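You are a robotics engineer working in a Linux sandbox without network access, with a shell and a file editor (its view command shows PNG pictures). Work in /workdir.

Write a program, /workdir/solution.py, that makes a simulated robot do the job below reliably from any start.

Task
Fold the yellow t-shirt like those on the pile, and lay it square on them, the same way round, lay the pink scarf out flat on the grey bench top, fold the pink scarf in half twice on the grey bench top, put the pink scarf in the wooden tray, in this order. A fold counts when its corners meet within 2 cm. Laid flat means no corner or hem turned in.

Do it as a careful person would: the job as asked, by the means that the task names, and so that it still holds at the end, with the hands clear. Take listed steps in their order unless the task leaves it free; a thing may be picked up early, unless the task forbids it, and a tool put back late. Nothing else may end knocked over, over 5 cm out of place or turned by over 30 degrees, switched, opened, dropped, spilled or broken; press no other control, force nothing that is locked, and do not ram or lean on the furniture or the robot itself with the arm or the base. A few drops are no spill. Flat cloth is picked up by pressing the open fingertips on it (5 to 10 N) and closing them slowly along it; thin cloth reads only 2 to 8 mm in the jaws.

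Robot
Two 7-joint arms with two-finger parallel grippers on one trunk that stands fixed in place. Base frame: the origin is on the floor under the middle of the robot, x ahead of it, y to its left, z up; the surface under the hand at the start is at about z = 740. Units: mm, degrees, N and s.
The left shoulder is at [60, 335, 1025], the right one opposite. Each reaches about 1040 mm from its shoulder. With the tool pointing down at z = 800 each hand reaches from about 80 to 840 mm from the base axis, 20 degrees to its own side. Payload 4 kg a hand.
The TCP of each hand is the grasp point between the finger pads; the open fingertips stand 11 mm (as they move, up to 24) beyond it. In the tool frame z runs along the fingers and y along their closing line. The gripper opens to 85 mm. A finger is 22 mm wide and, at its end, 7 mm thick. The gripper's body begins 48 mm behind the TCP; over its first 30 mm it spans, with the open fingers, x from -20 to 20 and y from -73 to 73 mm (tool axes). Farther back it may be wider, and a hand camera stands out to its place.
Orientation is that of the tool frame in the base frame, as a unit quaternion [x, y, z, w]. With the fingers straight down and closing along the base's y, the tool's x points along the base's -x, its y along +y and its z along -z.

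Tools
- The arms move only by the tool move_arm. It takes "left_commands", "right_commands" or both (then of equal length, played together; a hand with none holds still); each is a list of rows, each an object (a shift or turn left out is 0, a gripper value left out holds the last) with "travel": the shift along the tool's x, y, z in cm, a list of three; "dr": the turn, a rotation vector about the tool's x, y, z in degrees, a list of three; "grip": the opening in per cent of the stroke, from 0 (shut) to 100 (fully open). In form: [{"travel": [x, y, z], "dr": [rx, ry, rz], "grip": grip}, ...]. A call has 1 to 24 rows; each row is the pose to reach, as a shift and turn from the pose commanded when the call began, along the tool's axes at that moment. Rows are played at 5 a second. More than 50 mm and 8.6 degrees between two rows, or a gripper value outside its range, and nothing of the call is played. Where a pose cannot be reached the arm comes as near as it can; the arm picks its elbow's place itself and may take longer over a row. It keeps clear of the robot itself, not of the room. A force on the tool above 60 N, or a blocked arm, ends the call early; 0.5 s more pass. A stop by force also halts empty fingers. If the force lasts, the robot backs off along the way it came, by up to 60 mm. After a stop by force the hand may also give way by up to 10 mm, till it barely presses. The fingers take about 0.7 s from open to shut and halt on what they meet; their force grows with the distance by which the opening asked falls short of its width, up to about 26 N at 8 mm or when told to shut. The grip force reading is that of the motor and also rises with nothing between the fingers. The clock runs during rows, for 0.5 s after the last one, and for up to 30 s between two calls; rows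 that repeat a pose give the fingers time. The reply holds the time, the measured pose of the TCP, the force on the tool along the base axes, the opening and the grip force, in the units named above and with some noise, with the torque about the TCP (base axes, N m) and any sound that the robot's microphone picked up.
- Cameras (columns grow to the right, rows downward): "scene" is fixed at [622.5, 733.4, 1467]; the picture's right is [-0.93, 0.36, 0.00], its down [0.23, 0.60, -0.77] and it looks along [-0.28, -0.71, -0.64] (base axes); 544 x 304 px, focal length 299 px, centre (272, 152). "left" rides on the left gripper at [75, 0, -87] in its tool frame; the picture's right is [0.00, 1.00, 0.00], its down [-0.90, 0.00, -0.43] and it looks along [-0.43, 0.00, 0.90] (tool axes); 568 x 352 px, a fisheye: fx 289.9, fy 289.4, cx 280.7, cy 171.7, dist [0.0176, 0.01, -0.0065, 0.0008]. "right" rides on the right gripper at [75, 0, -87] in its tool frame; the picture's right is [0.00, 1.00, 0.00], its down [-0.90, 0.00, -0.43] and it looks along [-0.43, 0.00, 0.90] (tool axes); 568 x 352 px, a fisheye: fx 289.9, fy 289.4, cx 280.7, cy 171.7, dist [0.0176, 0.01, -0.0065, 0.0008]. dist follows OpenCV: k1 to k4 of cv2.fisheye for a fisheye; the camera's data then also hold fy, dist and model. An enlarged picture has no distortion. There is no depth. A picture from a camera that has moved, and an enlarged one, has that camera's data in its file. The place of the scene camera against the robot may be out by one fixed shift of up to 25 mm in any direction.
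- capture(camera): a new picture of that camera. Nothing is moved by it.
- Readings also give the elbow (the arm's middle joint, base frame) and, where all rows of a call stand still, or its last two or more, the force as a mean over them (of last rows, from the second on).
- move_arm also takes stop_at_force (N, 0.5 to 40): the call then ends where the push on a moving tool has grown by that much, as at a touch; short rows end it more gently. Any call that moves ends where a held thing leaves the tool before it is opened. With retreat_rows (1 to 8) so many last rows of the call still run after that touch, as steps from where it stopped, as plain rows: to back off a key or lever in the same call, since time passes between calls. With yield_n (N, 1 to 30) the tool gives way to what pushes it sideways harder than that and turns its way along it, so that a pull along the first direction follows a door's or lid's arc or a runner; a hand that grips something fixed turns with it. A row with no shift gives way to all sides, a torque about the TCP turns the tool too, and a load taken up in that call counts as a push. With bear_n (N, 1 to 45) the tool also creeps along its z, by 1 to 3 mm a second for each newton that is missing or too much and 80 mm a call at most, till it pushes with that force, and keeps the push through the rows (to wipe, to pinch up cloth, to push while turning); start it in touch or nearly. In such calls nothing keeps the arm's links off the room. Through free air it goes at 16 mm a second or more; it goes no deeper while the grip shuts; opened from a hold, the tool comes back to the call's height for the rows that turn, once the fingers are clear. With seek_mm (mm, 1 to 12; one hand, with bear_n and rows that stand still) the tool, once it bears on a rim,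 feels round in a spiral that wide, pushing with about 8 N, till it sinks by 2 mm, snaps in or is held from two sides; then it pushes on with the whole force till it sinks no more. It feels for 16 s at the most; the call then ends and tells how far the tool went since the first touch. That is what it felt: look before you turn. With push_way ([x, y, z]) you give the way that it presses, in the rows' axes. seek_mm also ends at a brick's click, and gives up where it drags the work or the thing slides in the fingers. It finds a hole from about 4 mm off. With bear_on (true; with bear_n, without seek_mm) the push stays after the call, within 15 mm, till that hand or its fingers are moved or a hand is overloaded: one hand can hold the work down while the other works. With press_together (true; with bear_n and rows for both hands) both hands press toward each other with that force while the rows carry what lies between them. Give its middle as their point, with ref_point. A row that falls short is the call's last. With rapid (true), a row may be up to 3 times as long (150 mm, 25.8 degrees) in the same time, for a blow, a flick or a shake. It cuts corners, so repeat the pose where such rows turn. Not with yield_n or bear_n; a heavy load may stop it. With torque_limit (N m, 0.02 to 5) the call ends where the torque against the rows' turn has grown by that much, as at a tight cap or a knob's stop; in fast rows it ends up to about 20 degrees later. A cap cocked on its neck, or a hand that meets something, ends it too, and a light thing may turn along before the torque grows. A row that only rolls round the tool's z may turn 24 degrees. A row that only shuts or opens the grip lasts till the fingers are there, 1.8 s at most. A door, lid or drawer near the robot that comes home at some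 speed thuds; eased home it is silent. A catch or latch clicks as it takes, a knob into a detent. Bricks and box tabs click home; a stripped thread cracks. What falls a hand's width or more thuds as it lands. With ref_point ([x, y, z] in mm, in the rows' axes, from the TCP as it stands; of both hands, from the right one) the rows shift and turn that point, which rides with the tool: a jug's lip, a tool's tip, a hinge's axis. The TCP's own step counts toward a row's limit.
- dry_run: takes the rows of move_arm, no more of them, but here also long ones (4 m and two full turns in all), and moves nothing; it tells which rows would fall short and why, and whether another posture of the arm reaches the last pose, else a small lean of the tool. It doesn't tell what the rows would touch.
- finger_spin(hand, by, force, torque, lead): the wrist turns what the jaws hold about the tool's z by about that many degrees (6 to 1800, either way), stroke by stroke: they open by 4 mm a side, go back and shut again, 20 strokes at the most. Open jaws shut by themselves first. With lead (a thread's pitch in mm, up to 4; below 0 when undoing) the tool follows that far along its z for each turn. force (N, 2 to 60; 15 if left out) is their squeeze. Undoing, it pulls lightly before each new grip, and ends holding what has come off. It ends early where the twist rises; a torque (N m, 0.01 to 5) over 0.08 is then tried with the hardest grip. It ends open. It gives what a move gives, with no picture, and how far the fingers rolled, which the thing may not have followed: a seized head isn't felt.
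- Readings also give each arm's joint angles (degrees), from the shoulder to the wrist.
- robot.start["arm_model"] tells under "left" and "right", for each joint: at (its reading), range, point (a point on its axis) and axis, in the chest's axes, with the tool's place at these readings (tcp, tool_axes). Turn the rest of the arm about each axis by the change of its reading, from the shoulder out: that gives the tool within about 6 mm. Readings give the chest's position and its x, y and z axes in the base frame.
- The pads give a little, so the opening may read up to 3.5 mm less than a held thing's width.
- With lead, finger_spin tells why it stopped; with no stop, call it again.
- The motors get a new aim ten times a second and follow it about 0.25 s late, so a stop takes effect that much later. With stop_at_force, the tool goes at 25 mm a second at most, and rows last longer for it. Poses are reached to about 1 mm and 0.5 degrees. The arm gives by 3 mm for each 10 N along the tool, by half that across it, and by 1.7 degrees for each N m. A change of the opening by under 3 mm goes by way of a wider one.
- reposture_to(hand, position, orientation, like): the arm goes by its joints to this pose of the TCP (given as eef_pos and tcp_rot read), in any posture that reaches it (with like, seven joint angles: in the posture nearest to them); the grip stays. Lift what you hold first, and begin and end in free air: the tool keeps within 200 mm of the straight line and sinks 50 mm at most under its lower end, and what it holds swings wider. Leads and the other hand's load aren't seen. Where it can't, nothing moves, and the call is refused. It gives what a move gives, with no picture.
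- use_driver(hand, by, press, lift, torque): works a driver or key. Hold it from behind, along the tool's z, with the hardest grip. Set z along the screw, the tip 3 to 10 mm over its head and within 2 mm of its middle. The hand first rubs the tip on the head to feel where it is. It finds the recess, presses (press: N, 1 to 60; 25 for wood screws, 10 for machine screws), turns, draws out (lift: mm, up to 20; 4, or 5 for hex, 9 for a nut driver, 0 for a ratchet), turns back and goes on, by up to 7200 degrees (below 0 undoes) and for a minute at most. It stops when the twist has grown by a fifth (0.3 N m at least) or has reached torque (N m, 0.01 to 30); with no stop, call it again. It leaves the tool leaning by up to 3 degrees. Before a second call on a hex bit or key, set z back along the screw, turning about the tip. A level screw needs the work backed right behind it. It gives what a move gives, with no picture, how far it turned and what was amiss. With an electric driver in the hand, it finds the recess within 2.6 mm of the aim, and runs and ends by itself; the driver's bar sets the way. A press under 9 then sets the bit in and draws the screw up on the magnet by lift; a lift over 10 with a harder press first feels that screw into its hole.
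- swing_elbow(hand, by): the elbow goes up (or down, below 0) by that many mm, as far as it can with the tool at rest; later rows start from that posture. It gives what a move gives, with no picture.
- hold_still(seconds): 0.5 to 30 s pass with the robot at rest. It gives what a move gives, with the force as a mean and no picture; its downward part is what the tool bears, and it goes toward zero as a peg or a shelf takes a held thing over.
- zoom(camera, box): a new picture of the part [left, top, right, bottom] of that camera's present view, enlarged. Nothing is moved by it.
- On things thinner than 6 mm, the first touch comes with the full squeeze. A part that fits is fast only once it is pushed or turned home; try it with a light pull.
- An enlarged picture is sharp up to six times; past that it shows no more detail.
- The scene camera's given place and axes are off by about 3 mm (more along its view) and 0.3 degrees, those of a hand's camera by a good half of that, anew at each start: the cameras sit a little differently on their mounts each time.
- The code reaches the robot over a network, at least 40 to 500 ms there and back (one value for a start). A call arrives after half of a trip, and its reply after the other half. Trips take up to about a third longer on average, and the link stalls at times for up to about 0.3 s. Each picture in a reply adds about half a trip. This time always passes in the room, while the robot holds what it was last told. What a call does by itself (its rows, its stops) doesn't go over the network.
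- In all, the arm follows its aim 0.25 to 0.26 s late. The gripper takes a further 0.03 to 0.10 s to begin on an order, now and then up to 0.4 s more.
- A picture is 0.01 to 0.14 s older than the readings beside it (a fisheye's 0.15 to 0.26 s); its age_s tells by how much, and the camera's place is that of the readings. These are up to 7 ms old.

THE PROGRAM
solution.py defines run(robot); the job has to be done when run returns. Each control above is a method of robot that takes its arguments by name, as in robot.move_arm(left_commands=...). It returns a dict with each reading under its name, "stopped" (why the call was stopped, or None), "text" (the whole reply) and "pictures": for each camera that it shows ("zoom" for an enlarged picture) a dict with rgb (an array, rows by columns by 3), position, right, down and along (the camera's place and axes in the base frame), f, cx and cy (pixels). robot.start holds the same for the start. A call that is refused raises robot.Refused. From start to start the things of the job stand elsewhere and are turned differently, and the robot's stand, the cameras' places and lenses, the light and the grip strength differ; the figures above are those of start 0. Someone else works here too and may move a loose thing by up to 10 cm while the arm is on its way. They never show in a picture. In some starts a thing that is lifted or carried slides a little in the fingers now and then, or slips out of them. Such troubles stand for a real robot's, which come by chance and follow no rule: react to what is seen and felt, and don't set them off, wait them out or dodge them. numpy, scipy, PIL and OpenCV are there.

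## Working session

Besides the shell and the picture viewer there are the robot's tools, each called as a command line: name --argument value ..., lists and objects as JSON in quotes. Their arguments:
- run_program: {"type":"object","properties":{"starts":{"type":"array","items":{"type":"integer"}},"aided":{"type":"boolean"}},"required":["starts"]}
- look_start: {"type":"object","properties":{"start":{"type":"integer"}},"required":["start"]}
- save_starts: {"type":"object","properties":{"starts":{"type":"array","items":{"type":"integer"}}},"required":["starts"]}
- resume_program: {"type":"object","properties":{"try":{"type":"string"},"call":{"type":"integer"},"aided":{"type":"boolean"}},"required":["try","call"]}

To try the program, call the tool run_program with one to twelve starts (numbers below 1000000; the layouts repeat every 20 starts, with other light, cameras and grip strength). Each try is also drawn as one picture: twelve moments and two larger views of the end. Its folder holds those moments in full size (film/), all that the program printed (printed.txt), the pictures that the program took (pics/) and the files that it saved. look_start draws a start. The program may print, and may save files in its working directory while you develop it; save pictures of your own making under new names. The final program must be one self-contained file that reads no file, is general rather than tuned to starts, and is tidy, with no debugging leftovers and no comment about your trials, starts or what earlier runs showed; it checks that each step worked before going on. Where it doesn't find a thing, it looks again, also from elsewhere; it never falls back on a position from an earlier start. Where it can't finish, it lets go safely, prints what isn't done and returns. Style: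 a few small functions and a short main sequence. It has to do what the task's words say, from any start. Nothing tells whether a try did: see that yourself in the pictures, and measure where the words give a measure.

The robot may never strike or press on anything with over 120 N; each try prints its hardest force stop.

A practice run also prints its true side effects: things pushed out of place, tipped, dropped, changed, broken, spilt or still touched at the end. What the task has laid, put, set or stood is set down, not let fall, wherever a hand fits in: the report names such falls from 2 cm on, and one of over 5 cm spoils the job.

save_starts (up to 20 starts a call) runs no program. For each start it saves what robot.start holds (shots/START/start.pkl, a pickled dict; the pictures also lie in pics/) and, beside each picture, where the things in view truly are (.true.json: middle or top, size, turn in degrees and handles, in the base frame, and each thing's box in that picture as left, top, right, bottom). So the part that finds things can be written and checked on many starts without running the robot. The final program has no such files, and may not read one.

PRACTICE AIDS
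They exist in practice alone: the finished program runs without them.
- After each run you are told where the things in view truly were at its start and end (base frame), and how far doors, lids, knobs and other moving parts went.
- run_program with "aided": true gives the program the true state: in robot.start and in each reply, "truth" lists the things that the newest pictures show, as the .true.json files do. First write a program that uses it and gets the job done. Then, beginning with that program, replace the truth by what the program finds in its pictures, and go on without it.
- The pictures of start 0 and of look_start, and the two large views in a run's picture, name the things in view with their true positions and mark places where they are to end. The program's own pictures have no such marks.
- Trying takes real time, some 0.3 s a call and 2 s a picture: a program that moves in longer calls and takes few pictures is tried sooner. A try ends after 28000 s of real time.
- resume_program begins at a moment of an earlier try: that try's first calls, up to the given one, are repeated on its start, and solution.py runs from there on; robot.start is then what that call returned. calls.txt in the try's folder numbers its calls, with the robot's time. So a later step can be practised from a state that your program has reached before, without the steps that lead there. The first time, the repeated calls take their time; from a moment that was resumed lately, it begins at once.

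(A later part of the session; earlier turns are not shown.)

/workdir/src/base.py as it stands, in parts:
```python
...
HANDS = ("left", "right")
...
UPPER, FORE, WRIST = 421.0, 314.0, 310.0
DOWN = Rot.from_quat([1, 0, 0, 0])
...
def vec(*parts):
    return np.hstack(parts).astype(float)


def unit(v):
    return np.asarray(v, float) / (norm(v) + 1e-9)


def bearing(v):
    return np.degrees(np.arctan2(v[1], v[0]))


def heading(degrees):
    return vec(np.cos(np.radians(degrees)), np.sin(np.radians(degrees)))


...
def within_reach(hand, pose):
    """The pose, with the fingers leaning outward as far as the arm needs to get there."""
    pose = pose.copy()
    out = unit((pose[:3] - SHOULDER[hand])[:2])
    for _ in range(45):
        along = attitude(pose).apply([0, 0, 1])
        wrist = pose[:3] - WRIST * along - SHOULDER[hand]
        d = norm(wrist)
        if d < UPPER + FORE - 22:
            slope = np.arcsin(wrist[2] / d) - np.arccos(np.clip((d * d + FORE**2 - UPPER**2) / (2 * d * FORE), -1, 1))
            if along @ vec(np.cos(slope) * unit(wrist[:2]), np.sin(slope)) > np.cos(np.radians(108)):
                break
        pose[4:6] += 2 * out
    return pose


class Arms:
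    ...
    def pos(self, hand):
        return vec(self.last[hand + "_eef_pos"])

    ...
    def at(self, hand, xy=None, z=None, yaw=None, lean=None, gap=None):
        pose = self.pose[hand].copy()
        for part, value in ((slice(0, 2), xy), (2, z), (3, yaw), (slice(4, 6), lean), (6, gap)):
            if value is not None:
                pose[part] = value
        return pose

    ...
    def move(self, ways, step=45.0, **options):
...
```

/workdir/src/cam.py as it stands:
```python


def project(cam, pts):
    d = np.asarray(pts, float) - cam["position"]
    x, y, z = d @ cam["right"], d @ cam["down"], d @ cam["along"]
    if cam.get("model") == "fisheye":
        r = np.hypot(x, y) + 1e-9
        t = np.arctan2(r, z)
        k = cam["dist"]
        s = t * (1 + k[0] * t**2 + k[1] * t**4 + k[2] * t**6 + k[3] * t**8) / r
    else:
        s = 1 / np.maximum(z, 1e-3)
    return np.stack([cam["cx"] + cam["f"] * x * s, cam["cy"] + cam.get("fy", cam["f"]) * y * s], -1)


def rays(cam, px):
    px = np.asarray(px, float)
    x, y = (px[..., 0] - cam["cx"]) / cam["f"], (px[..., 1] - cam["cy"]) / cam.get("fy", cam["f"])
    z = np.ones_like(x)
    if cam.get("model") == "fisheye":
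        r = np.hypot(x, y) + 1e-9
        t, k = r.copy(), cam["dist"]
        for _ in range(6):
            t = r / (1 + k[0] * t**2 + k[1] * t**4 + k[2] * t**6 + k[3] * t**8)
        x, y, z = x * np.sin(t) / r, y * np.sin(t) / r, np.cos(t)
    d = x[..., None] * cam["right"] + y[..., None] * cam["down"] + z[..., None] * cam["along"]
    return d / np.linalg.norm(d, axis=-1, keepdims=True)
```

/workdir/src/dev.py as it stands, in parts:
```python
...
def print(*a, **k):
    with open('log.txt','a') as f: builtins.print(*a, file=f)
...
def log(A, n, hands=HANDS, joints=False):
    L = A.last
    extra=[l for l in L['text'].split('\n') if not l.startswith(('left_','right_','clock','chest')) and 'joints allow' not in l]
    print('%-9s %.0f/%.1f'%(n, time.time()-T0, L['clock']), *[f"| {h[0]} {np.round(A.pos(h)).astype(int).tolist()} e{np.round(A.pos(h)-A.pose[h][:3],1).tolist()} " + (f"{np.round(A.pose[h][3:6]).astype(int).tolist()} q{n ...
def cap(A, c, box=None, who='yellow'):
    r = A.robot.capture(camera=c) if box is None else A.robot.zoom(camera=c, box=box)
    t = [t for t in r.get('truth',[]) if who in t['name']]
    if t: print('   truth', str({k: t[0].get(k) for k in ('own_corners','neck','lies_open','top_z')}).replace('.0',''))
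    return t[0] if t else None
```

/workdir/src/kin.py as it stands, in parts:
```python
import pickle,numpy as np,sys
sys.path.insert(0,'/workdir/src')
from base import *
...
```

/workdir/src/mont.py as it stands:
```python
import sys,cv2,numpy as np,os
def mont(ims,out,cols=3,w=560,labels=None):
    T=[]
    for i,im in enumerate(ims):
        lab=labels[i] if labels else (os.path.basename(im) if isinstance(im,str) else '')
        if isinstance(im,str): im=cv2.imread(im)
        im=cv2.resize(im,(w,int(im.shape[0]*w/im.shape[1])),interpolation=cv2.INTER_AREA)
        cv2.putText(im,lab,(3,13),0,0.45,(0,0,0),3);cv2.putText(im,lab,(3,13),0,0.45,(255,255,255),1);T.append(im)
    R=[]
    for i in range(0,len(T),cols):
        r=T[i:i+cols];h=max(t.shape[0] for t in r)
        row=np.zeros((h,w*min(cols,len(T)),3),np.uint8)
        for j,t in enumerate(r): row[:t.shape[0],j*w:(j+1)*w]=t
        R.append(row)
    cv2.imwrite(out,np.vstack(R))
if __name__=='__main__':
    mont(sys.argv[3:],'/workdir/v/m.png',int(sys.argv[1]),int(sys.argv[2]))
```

```bash
cd /workdir; cat runs/005_start0/log.txt | sed 's/, /,/g'
```

```text
{'left': array([ 429. , 165.3,1067.8,-180. ,   0. ,   0. ,  85. ]),'right': array([ 425.5,-174.6,1084.7, 180. ,   0. ,   0. ,  85.2])}
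roll      6/5.1 | l [450,201,1100] e[-0.2,0.7,-0.1] [0,0,0] q[15,13,-4,81,1,85,-19] ez1435 | r [450,-250,1100] e[-0.2,-0.2,0.0] [0,0,0] q[2,12,-12,83,3,85,-14] ez1436
heap      9/9.1 | l [449,301,1100] e[-0.7,0.6,0.0] [0,0,0] q[5,10,1,85,0,85,-4] ez1440 | r [651,-678,930] e[1.1,1.6,0.5] [0,2,-1] q[-32,60,-4,30,3,88,30] ez1238
heap90    12/12.8 | l [450,300,1100] e[-0.3,0.4,0.2] [90,0,0] q[13,10,11,85,-2,85,-92] ez1438 | r [650,-680,930] e[0.1,0.3,0.1] [-90,2,-1] q[-28,59,10,31,-8,88,-57] ez1242
heap-90   18/18.1 | l [450,300,1100] e[0.5,0.3,0.0] [-90,0,0] q[-4,11,-10,84,2,85,84] ez1439 | r [650,-680,930] e[-0.3,-0.1,-0.4] [90,2,-1] q[-35,60,-16,31,14,88,116] ez1236
hang      23/22.6 | l [450,300,1100] e[0.1,0.4,0.0] [0,0,0] q[4,11,0,84,0,85,-4] ez1436 | r [558,-100,1350] e[-1.7,0.4,0.2] [0,29,14] q[18,19,-13,34,7,95,-27] ez1424
look      25/24.1 | l [450,300,1100] e[0.2,0.2,-0.2] [0,0,0] q[4,11,0,84,0,85,-4] ez1435 | r [448,-160,1300] e[-1.6,0.4,0.1] [0,15,2] q[18,10,-13,49,8,106,-27] ez1441
lookl     30/28.5 | l [451,-259,1300] e[1.4,0.8,0.2] [0,31,-32] q[57,31,-11,34,20,73,-63] ez1386 | r [351,-600,1101] e[0.6,0.1,0.7] [0,0,0] q[-27,11,21,84,-4,85,47] ez1435
both      34/32.1 | l [699,-51,1250] e[-1.1,-1.2,0.2] [0,36,-22] q[27,36,-13,33,10,69,-34] ez1368 | r [700,-451,1251] e[0.0,-1.0,0.7] [0,28,-5] q[-7,32,13,30,-10,90,14] ez1378
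near      41/39.3 | l [270,-101,801] e[0.4,-0.7,1.4] [0,0,0] q[56,41,-12,98,12,42,-74] ez1342 | r [270,-400,800] e[0.2,-0.5,-0.2] [0,0,0] q[-55,30,-47,145,59,25,-45] ez1391
near90    44/42.4 | l [270,-101,800] e[0.4,-0.6,-0.1] [90,0,0] q[72,40,13,99,-12,42,-143] ez1346 | r [270,-400,800] e[-0.4,0.4,-0.3] [-90,0,0] q[-56,32,-51,145,62,27,-139] ez1388
close     46/44.7 | l [301,-80,800] e[0.6,-0.2,0.5] [90,0,0] q[68,40,12,100,-12,42,-139] ez1347 | r [300,-229,800] e[0.1,0.7,-0.5] [-90,0,0] q[-16,35,-53,138,58,33,-175] ez1371
closefar  50/48.0 | l [700,-81,801] e[0.4,-1.2,1.3] [90,10,-7] q[36,68,12,36,-12,64,-118] ez1179 | r [700,-230,800] e[0.0,0.5,-0.2] [-90,0,0] q[-8,68,-50,54,47,75,-121] ez1188
closer    52/50.6 | l [501,-100,800] e[1.0,-0.3,0.0] [90,0,0] q[50,55,12,66,-11,60,-127] ez1266 | r [501,-220,799] e[0.8,0.2,-1.1] [-90,0,0] q[-17,50,-51,102,49,52,-146] ez1295
apart     55/54.5 | l [320,-100,900] e[0.3,-0.5,-0.1] [0,0,0] q[51,35,-12,87,8,59,-66] ez1371 | r [620,-301,900] e[0.0,-0.6,-0.1] [0,0,0] q[-27,61,-73,73,57,84,-39] ez1236
line      58/57.8 | l [321,-480,900] e[1.0,-0.4,0.4] [0,10,-30] q[70,64,-8,34,9,50,-75] ez1211 | r [620,-480,901] e[0.5,0.4,1.0] [0,0,0] q[-43,63,-74,67,59,87,-20] ez1220
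line      62/61.8 | l [320,48,901] e[0.1,-2.1,1.2] [0,0,0] q[36,22,-15,110,7,49,-54] ez1419 | r [620,52,900] e[0.0,1.7,0.1] [0,0,0] q[21,69,-65,34,58,94,-51] ez1178
line2     67/65.5 | l [380,-160,900] e[-0.2,0.0,-0.1] [90,0,0] q[61,44,9,68,-7,69,-142] ez1326 | r [540,-160,900] e[0.3,0.4,-0.2] [0,0,0] q[-16,57,-74,85,55,80,-61] ez1262
line3     69/67.5 | l [380,-400,900] e[0.0,0.5,-0.1] [90,9,-20] q[69,61,10,36,-10,62,-153] ez1226 | r [540,-401,900] e[0.0,-0.6,0.1] [0,0,0] q[-47,58,-79,90,57,80,-37] ez1256
home      74/71.3 | l [450,0,800] e[-0.3,-0.0,0.0] [90,0,0] q[45,43,8,92,-7,45,-124] ez1330 | r [450,-301,799] e[-0.1,-0.6,-0.6] [-90,0,0] q[-31,46,-53,114,52,47,-143] ez1322
z772      76/72.6 | l [450,0,772] e[0.4,-0.3,-0.4] F[0.7,0.5,0.6] w40.0 g0.0 | r [449,-299,772] e[-0.8,0.7,-0.2] F[0.4,0.1,-0.5] w39.6 g0.1
z768      77/73.6 | l [450,0,768] e[-0.1,-0.1,-0.2] F[-0.2,0.8,0.2] w40.0 g0.1 | r [449,-300,768] e[-0.6,0.3,-0.4] F[0.0,0.0,-1.2] w39.6 g0.0
z766      78/74.6 | l [450,0,766] e[0.3,-0.2,-0.2] F[0.0,0.2,0.4] w40.0 g0.1 | r [450,-300,766] e[-0.2,0.1,-0.1] F[0.1,0.0,0.3] w39.6 g0.1
z764      78/75.6 | l [451,1,764] e[0.9,0.6,-0.4] F[-0.1,0.6,-0.8] w40.0 g0.1 | r [450,-300,764] e[-0.3,-0.2,-0.4] F[-1.1,-0.2,0.4] w39.6 g0.1
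z762      80/76.6 | l [450,0,763] e[0.4,-0.4,0.9] F[0.2,0.1,0.4] w40.0 g0.0 | r [450,-300,763] e[-0.2,-0.3,0.6] F[-0.7,0.1,2.2] w40.0 g0.2
z760      82/77.6 | l [451,0,763] e[0.7,-0.4,2.6] F[0.6,-1.6,2.0] w40.0 g0.0 | r [450,-300,762] e[-0.2,-0.3,2.5] F[-1.2,-0.9,7.2] w40.0 g0.8
z758      83/78.6 | l [451,0,762] e[0.8,-0.4,4.5] F[-1.9,0.6,7.1] w40.0 g0.6 | r [450,-300,762] e[0.0,-0.3,4.4] F[-1.7,-1.2,11.9] w40.4 g1.9
z772      85/80.3 | l [450,0,771] e[0.4,0.0,-1.1] F[-0.4,0.2,0.8] w40.0 g0.1 | r [450,-300,771] e[-0.4,-0.2,-1.0] F[0.4,0.3,0.0] w39.5 g0.0
z761      86/81.3 | l [450,0,763] e[0.3,-0.3,1.6] F[-1.0,0.7,4.2] w40.0 g0.0 | r [450,-300,762] e[-0.3,-0.3,1.4] F[-1.2,-0.4,5.0] w40.0 g0.8
shut      89/83.3 | l [450,-2,764] e[0.3,-1.5,2.7] F[-1.0,-0.4,6.9] w0.0 g20.7 | r [450,-300,764] e[0.1,0.0,2.7] F[-1.0,0.2,11.3] w0.0 g19.6
up        91/84.7 | l [450,0,800] e[0.3,0.5,-0.2] F[0.2,-0.1,1.2] w0.0 g20.9 | r [449,-300,800] e[-0.8,0.1,-0.4] F[-1.4,-0.6,1.2] w0.0 g19.8
touch0    95/87.9 | l [450,0,764] e[0.0,0.0,0.0] F[-0.3,-0.4,1.7] w0.0 g21.0 stopped in row 5 (left hand): the force on the tool changed by as much as was asked; the commanded pose now lies on the row's line,as far along as the tool got
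touch25   99/91.3 | l [450,0,764] e[0.0,0.0,0.0] F[-1.3,-0.3,1.6] w25.0 g0.0 stopped in row 6 (left hand): the force on the tool changed by as much as was asked; the commanded pose now lies on the row's line,as far along as the tool got
touch60   102/94.5 | l [450,0,759] e[0.0,0.0,0.0] F[-0.1,-0.5,0.9] w59.9 g0.1 stopped in row 7 (left hand): the force on the tool changed by as much as was asked; the commanded pose now lies on the row's line,as far along as the tool got
touch85   106/98.5 | l [450,0,751] e[0.0,0.0,0.0] F[0.3,-0.4,0.5] w85.4 g0.5 stopped in row 10 (left hand): the force on the tool changed by as much as was asked; the commanded pose now lies on the row's line,as far along as the tool got
```

```bash
cd /workdir
cat > src/e5.py <<'E'
def tip(w): return 24 - 13*(max(w-14,0)/71)**2.15
def pinch(A, spots, gap=40, dz=-1):
    A.move({h: [A.at(h,p,860,yaw,0,gap), A.at(h,p,790,yaw,0,gap), A.at(h,p,772,yaw,0,gap), A.at(h,p,766,yaw,0,gap), A.at(h,p,740+tip(gap)+dz,yaw,0,gap)] for h,(p,yaw) in spots.items()}); log(A,'press',spots)
    A.move({h: A.at(h,gap=0) for h in spots}); log(A,'shut',spots)
def run(robot):
    A = Arms(robot); s=int(os.getcwd().split('start')[1].split('_')[0]); print(os.getcwd(), time.ctime())
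    tr = cap(A,'scene'); y0=140 if s==8 else -160
    c=np.array(tr['own_corners'])[:,:2]
    yl,yr={4:(90,-90),5:(45,-45),8:(0,0)}[s]
    A.move(dict(left=A.at('left',c[0],1000,yl),right=A.at('right',c[1],1000,yr)),rapid=True)
    pinch(A,dict(left=(c[0]+(-12,-18),yl),right=(c[1]+(-12,18),yr)))
    def both(x,z,w,**k): return dict(left=A.at('left',(x,y0-30+w/2),z,**k),right=A.at('right',(x,y0-30-w/2),z,**k))
    def seq(*ws): return {h:[w[h] for w in ws] for h in HANDS}
    A.move(seq(both(550,1000,250,lean=0),both(620,1270,250,lean=0))); log(A,'up')
    A.move(both(620,1270,330,lean=0),step=8,stop_at_force=1.5); log(A,'taut')
    w=A.pos('left')[1]-A.pos('right')[1]-6; print(w)
    cap(A,'scene')
    A.move(seq(both(830,1250,w,lean=0),both(780,1150,w,lean=0),both(560,880,w,lean=0),both(320,790,w,lean=0),both(300,772,w,lean=0))); log(A,'laid')
    A.move(seq(both(300,772,w,gap=40),both(280,850,w,gap=40))); log(A,'open')
    A.move(dict(left=A.at('left',(450,y0+450),1100,0,0,85),right=A.at('right',(450,y0),1300,0,(15,0),85)),step=120,rapid=True); log(A,'look')
    cap(A,'right'); cap(A,'right',[130,0,430,260]); print(time.ctime())
E
cat src/base.py src/cam.py src/dev.py src/e5.py > solution.py
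```

```text
(no output)
```

resume_program --try "004_start4" --call 17 --aided true

```text
start 4: the program ran to its end; ended at 79 s after 12 calls; force stops 0; side effects: none; picture: runs/006_start4/film.png
truly, at the start (base frame, mm): yellow t-shirt middle [622.0, -576.0, 774.0], its own corners (two of the hem, then the upper outer ends) [[559.0, -574.0, 742.0], [615.0, -574.0, 741.0], [656.0, -672.0, 741.0], [568.0, -494.0, 741.0]], the middle of its top edge [706.0, -592.0, 745.0], 20% lying open; pink scarf middle [643.0, 284.0, 757.0], its own corners [[676.0, 250.0, 741.0], [706.0, 364.0, 741.0], [545.0, 371.0, 741.0], [535.0, 169.0, 741.0]], 37% lying open; grey bench top top [598.0, -160.0, 740.0], turned 90.0 degrees; wooden tray top [363.0, 240.0, 746.0], turned -90.0 degrees; wooden tray middle [363.0, 240.0, 754.0], turned -90.0 degrees
truly, at the end (base frame, mm): yellow t-shirt middle [483.0, -196.0, 744.0], its own corners (two of the hem, then the upper outer ends) [[276.0, -28.0, 752.0], [264.0, -319.0, 761.0], [578.0, -438.0, 755.0], [607.0, 14.0, 758.0]], the middle of its top edge [675.0, -209.0, 746.0], 96% lying open; pink scarf middle [643.0, 284.0, 757.0], its own corners [[676.0, 250.0, 741.0], [706.0, 364.0, 741.0], [545.0, 371.0, 741.0], [535.0, 169.0, 741.0]], 37% lying open; grey bench top top [598.0, -160.0, 740.0], turned 90.0 degrees; wooden tray top [363.0, 240.0, 746.0], turned -90.0 degrees; wooden tray middle [363.0, 240.0, 754.0], turned -90.0 degrees
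```

resume_program --try "004_start5" --call 17 --aided true

```text
start 5: the program ran to its end; ended at 66 s after 12 calls; force stops 0; side effects: none; picture: runs/007_start5/film.png
truly, at the start (base frame, mm): yellow t-shirt middle [622.0, -576.0, 774.0], its own corners (two of the hem, then the upper outer ends) [[559.0, -574.0, 742.0], [615.0, -574.0, 741.0], [656.0, -672.0, 741.0], [568.0, -494.0, 741.0]], the middle of its top edge [706.0, -592.0, 745.0], 20% lying open; pink scarf middle [643.0, 284.0, 757.0], its own corners [[676.0, 250.0, 741.0], [706.0, 364.0, 741.0], [545.0, 371.0, 741.0], [535.0, 169.0, 741.0]], 37% lying open; grey bench top top [598.0, -160.0, 740.0], turned 90.0 degrees; wooden tray top [363.0, 240.0, 746.0], turned -90.0 degrees; wooden tray middle [363.0, 240.0, 754.0], turned -90.0 degrees
truly, at the end (base frame, mm): yellow t-shirt middle [471.0, -186.0, 744.0], its own corners (two of the hem, then the upper outer ends) [[321.0, -42.0, 755.0], [315.0, -346.0, 747.0], [578.0, -429.0, 747.0], [570.0, 39.0, 759.0]], the middle of its top edge [662.0, -187.0, 742.0], 88% lying open; pink scarf middle [643.0, 284.0, 757.0], its own corners [[676.0, 250.0, 741.0], [706.0, 364.0, 741.0], [545.0, 371.0, 741.0], [535.0, 169.0, 741.0]], 37% lying open; grey bench top top [598.0, -160.0, 740.0], turned 90.0 degrees; wooden tray top [363.0, 240.0, 746.0], turned -90.0 degrees; wooden tray middle [363.0, 240.0, 754.0], turned -90.0 degrees
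```

```bash
cd /workdir; ls runs | tail -3; cat runs/00[67]*/log.txt | sed 's/, /,/g'
```

```text
005_start0
006_start4
007_start5
/workdir/runs/006_start4 Tue Dec 22 14:08:01 2026
   truth {'own_corners': [[609,13,749],[594,-300,751],[284,-367,741],[287,70,749]],'neck': [351,-135,742],'lies_open': 0.76,'top_z': 768}
press     331/57.8 | l [597,-6,764] e[0.0,-1.2,3.0] F[-1.5,0.4,4.8] w40.5 g0.6 | r [581,-282,764] e[-1.4,0.2,3.0] F[-0.9,-1.2,3.9] w40.5 g1.0
shut      341/59.3 | l [598,-8,766] e[0.6,-2.7,4.4] F[-1.3,0.5,7.1] w3.1 g26.5 | r [581,-282,766] e[-1.1,0.2,4.7] F[-0.4,0.3,8.4] w3.8 g26.0
up        360/62.8 | l [622,-66,1270] e[2.0,-1.3,-0.1] F[-0.3,-0.4,-0.3] w3.1 g27.3 | r [620,-315,1271] e[0.2,0.3,0.7] F[0.3,0.0,-0.4] w3.2 g26.7
taut      371/65.1 | l [621,-39,1269] e[0.0,0.0,0.0] F[0.2,-2.2,-0.8] w3.1 g26.6 | r [621,-341,1270] e[0.0,0.0,0.0] F[0.2,1.3,-0.4] w3.2 g26.4 stopped in row 5 (right hand): the force on the tool changed by as much as was asked; the commanded pose now lies on the row's line,as far along as the tool got
295.7
   truth {'own_corners': [[628,-31,1256],[628,-357,1252],[659,-369,920],[649,-39,919]],'neck': [631,-200,859],'lies_open': 0.11,'top_z': 1270}
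laid      403/71.5 | l [300,-42,772] e[0.4,0.6,-0.1] F[-0.1,-1.2,1.1] w3.1 g27.1 | r [301,-339,773] e[1.1,-1.3,1.4] F[0.0,1.5,1.9] w3.2 g27.2
open      413/74.0 | l [282,-42,850] e[1.6,0.2,0.0] F[0.6,0.3,0.3] w40.2 g0.0 | r [280,-338,850] e[0.0,-0.4,0.1] F[0.0,-0.1,-0.5] w40.6 g0.1
look      416/78.1 | l [447,291,1103] e[-3.3,0.7,3.3] F[0.0,0.8,-0.8] w85.1 g0.0 | r [449,-158,1298] e[-0.9,1.7,-2.2] F[-0.1,-1.2,-0.5] w85.4 g0.1
   truth {'own_corners': [[276,-28,752],[264,-319,761],[578,-438,755],[607,14,758]],'neck': [675,-209,746],'lies_open': 0.96,'top_z': 762}
   truth {'own_corners': [[276,-28,752],[264,-319,761],[578,-438,755],[607,14,758]],'neck': [675,-209,746],'lies_open': 0.96,'top_z': 762}
Tue Dec 22 14:09:41 2026
/workdir/runs/007_start5 Tue Dec 22 14:14:36 2026
   truth {'own_corners': [[605,15,753],[587,-291,745],[279,-366,742],[297,74,750]],'neck': [359,-130,742],'lies_open': 0.75,'top_z': 769}
press     242/42.9 | l [595,-2,765] e[1.6,1.1,3.2] F[-0.2,0.5,5.6] w39.8 g0.2 | r [576,-274,765] e[0.7,-1.1,3.3] F[-0.4,0.1,4.9] w40.5 g0.7
shut      275/48.4 | l [595,-4,766] e[1.6,-1.0,4.8] F[0.6,-0.5,8.5] w3.1 g42.0 | r [577,-272,766] e[2.3,0.5,5.0] F[0.0,1.4,8.1] w2.7 g11.2
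up        298/51.6 | l [621,-67,1266] e[1.4,-2.0,-3.6] F[1.5,-0.1,-1.3] w3.1 g42.1 | r [623,-314,1272] e[2.6,0.8,1.9] F[0.0,-0.6,-0.3] w2.7 g10.4
taut      311/53.6 | l [621,-43,1268] e[0.0,0.0,0.0] F[1.1,-1.5,-0.4] w3.1 g41.5 | r [621,-337,1271] e[0.0,0.0,0.0] F[1.2,1.4,-1.0] w2.7 g10.4 stopped in row 5 (right hand): the force on the tool changed by as much as was asked; the commanded pose now lies on the row's line,as far along as the tool got
288.29999999999995
   truth {'own_corners': [[645,-39,1255],[636,-350,1262],[649,-327,912],[653,-34,922]],'neck': [606,-192,853],'lies_open': 0.14,'top_z': 1262}
laid      352/59.8 | l [300,-47,771] e[0.5,-1.2,-0.6] F[0.7,-2.4,3.8] w3.1 g41.6 | r [296,-339,775] e[-3.9,-4.7,2.9] F[0.3,2.9,-0.1] w2.7 g10.5
open      365/62.3 | l [277,-46,851] e[-2.7,-0.6,1.3] F[0.0,-0.7,0.0] w40.1 g0.0 | r [280,-338,852] e[0.5,-3.4,2.0] F[1.2,-0.3,1.5] w40.8 g0.0
look      367/65.7 | l [444,294,1102] e[-5.7,3.7,2.0] F[-0.6,0.4,-0.6] w85.4 g0.1 | r [448,-158,1299] e[-1.8,2.3,-1.1] F[0.0,0.9,0.5] w85.0 g0.1
   truth {'own_corners': [[321,-42,755],[315,-346,747],[578,-429,747],[570,39,759]],'neck': [662,-187,742],'lies_open': 0.88,'top_z': 766}
   truth {'own_corners': [[321,-42,755],[315,-346,747],[578,-429,747],[570,39,759]],'neck': [662,-187,742],'lies_open': 0.88,'top_z': 766}
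Tue Dec 22 14:16:56 2026
```

```bash
cd /workdir
cat > src/tools.py <<'E'
import sys,json,glob,os
sys.path.insert(0,'/workdir/src')
exec(open('/workdir/src/base.py').read()+open('/workdir/src/cam.py').read())
from mont import mont
def load(p):
    c={k:(np.array(v) if isinstance(v,list) else v) for k,v in json.load(open(p[:-4]+'.json')).items()}
    c['rgb']=cv2.imread(p)[...,::-1].copy(); return c
def ortho(c,x0,x1,y0,y1,z=743,res=1.0,grid=True):
    X,Y=np.mgrid[x0:x1:res,y0:y1:res]; uv=project(c,np.stack([X,Y,X*0+z],-1)).astype(np.float32)
    im=cv2.remap(c['rgb'],uv[...,0],uv[...,1],cv2.INTER_CUBIC)[...,::-1].copy()
    if grid:
        for x in range(int(np.ceil(x0/50))*50,int(x1),50):
            cv2.putText(im,str(x),(0,int((x-x0)/res)+4),0,.35,(0,0,255))
            for y in range(int(np.ceil(y0/50))*50,int(y1),50):
                cv2.circle(im,(int((y-y0)/res),int((x-x0)/res)),1,(0,0,255),-1); cv2.putText(im,str(y),(int((y-y0)/res)-12,im.shape[0]-3),0,.35,(0,0,255))
    return im
E
python3 -c "
exec(open('src/tools.py').read())
mont([ortho(load(p),200,760,-500,120) for p in glob.glob('runs/00[67]*/pics/*zoom.png')],'v/m.png',2,800)"
```

```text
(no output)
```

View /workdir/v/m.png

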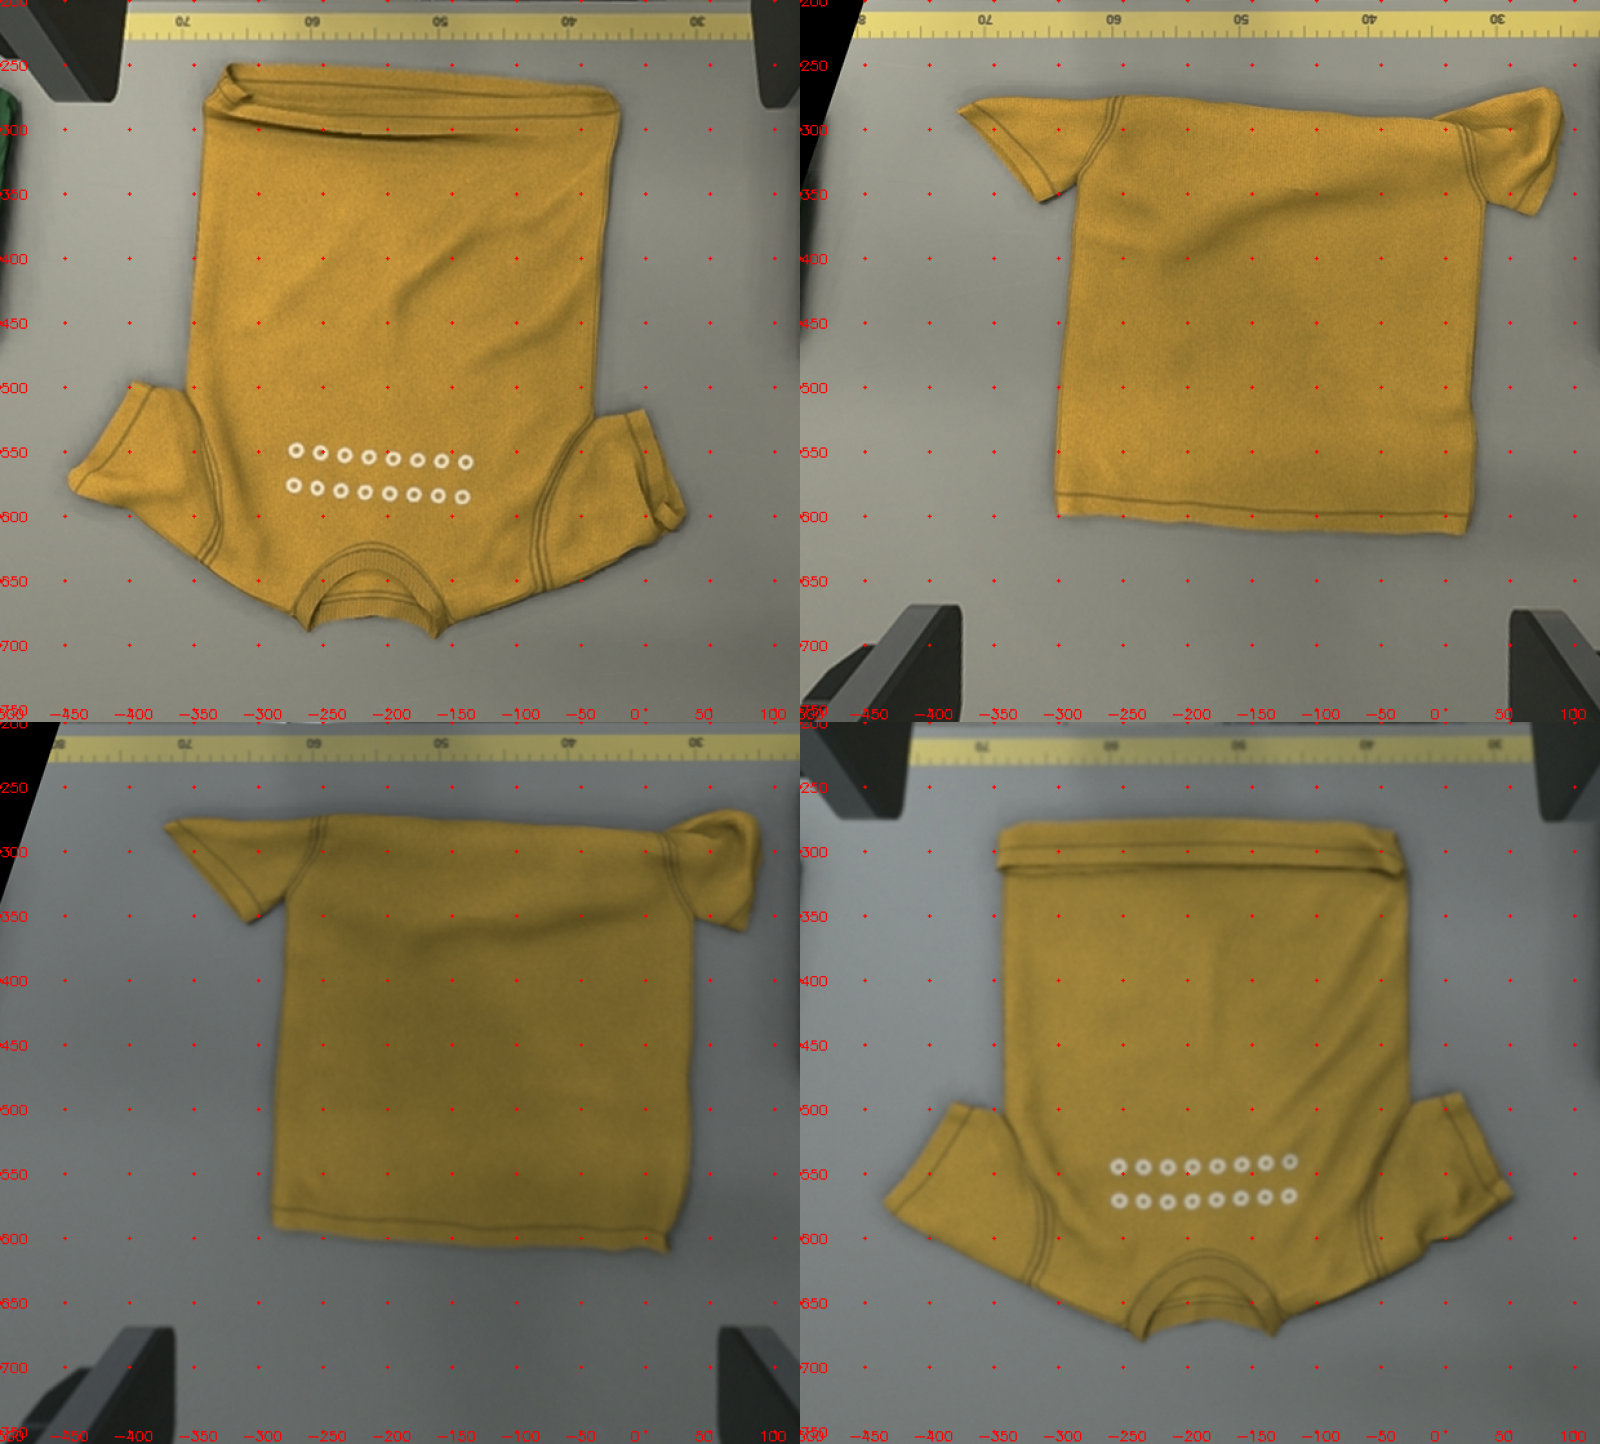

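```bash
cd /workdir
python3 - <<'E'
s=open('/workdir/src/base.py').read()
s=s.replace('''        if d < UPPER + FORE - 22:
''','''        if d < 262:
            pose[4:6] -= 2 * out
            continue
        if d < UPPER + FORE - 22:
''')
open('/workdir/src/base.py','w').write(s)
E
cat > src/e6.py <<'E'
def tip(w): return 24 - 13*(max(w-14,0)/71)**2.15
def pinch(A, spots, gap=40, dz=-2):
    A.move({h: A.at(h,p,860,yaw,0,gap) for h,(p,yaw) in spots.items()},step=110,rapid=True)
    A.move({h: [A.at(h,p,790,yaw,0,gap), A.at(h,p,772,yaw,0,gap), A.at(h,p,766,yaw,0,gap), A.at(h,p,740+tip(gap)+dz,yaw,0,gap)] for h,(p,yaw) in spots.items()}); log(A,'press',spots)
    A.move({h: A.at(h,gap=0) for h in spots}); log(A,'shut',spots)
def seq(*ws): return {h:[w[h] for w in ws] for h in ws[0]}
def run(robot):
    A = Arms(robot); s=int(os.getcwd().split('start')[1].split('_')[0]); k=[0,1,3,4,5,6,7,9,10,11,12,13].index(s)
    ang=[0,45,90][k//4]; bite=[16,26][k//2%2]; sw=[4,10][k%2]; gap=bite+12; print('variant',ang,bite,sw)
    tr = {t['name']: t for t in robot.start['truth']}['pink scarf']; y0=-80
    c=np.array(tr['own_corners'])[:,:2]
    def both(x,z,w,**k): return dict(left=A.at('left',(x,y0+w/2),z,lean=0,**k),right=A.at('right',(x,y0-w/2),z,lean=0,**k))
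    def release():
        out={'left':heading(180-ang),'right':heading(180+ang)}
        A.move({h:[A.at(h,gap=25),A.at(h,A.pose[h][:2]+45*out[h],gap=25),A.at(h,A.pose[h][:2]+60*out[h],800,gap=25)] for h in HANDS},step=20); log(A,'open')
        A.move(dict(left=[A.at('left',z=900),A.at('left',(450,y0+350),1050,None,0,85)],right=[A.at('right',z=900),A.at('right',(500,y0),1180,0,(10,0),85)]),step=110,rapid=True)
        return cap(A,'right',[140,0,420,260],'pink')
    def lay():
        A.move(seq({h:A.at(h,z=900) for h in HANDS},both(620,1130,220))); log(A,'up')
        A.move(both(620,1130,330),step=8,stop_at_force=1.5); log(A,'taut')
        w=A.pos('left')[1]-A.pos('right')[1]-6; print(w)
        A.move(seq(both(760,1110,w),both(720,1020,w),both(550,850,w),both(360,785,w),both(345,764+sw,w))); log(A,'laid')
        return release()
    A.move(dict(left=A.at('left',c[2],1000,90),right=A.at('right',c[3],1000,-60)),step=110,rapid=True)
    pinch(A,dict(left=(c[2]+(5,5),60),right=(c[3]+(3,10),-15)))
    A.move(dict(left=A.at('left',z=900,yaw=90),right=A.at('right',z=900,yaw=-60)))
    tr=lay()
    for it in range(3):
        c=np.array(tr['own_corners'])[:,:2].astype(float); c=c[np.argsort(-c[:,0])]
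        far=c[:2][np.argsort(-c[:2,1])]; near=c[2:][np.argsort(-c[2:,1])]
        u=unit(far[0]-far[1]); f=vec(u[1],-u[0]); sp={}
        for h,p,sg in zip(HANDS,far,(1,-1)):
            o=heading(bearing(f)+sg*ang)
            q=p-o*(bite+(8 if ang==45 else 0)-gap/2)-(12*sg*u if ang==0 else 10*f if ang==90 else 0)
            sp[h]=(q,bearing(f)+sg*(90 if ang==0 else ang-90))
        pinch(A,sp,gap)
        if it<2:
            if ang==45: A.move({h:A.at(h,z=950,yaw=sg*45) for h,sg in zip(HANDS,(1,-1))})
            tr=lay()
        else:
            W={}
            for h,p,n,sg in zip(HANDS,far,near,(1,-1)):
                a=sp[h][0]; b=n+f*(bite if ang<90 else 10)+u*((a-p)@u)
                W[h]=[A.at(h,a+(b-a)*t,764+z,sp[h][1]+(sg*90*t if ang==45 else 0),0) for t,z in ((.05,35),(.25,95),(.5,120),(.75,95),(.95,35),(1,sw))]
            A.move(W,step=30); log(A,'fold'); release()
E
cat src/base.py src/cam.py src/dev.py src/e6.py > solution.py
```

```text
(no output)
```

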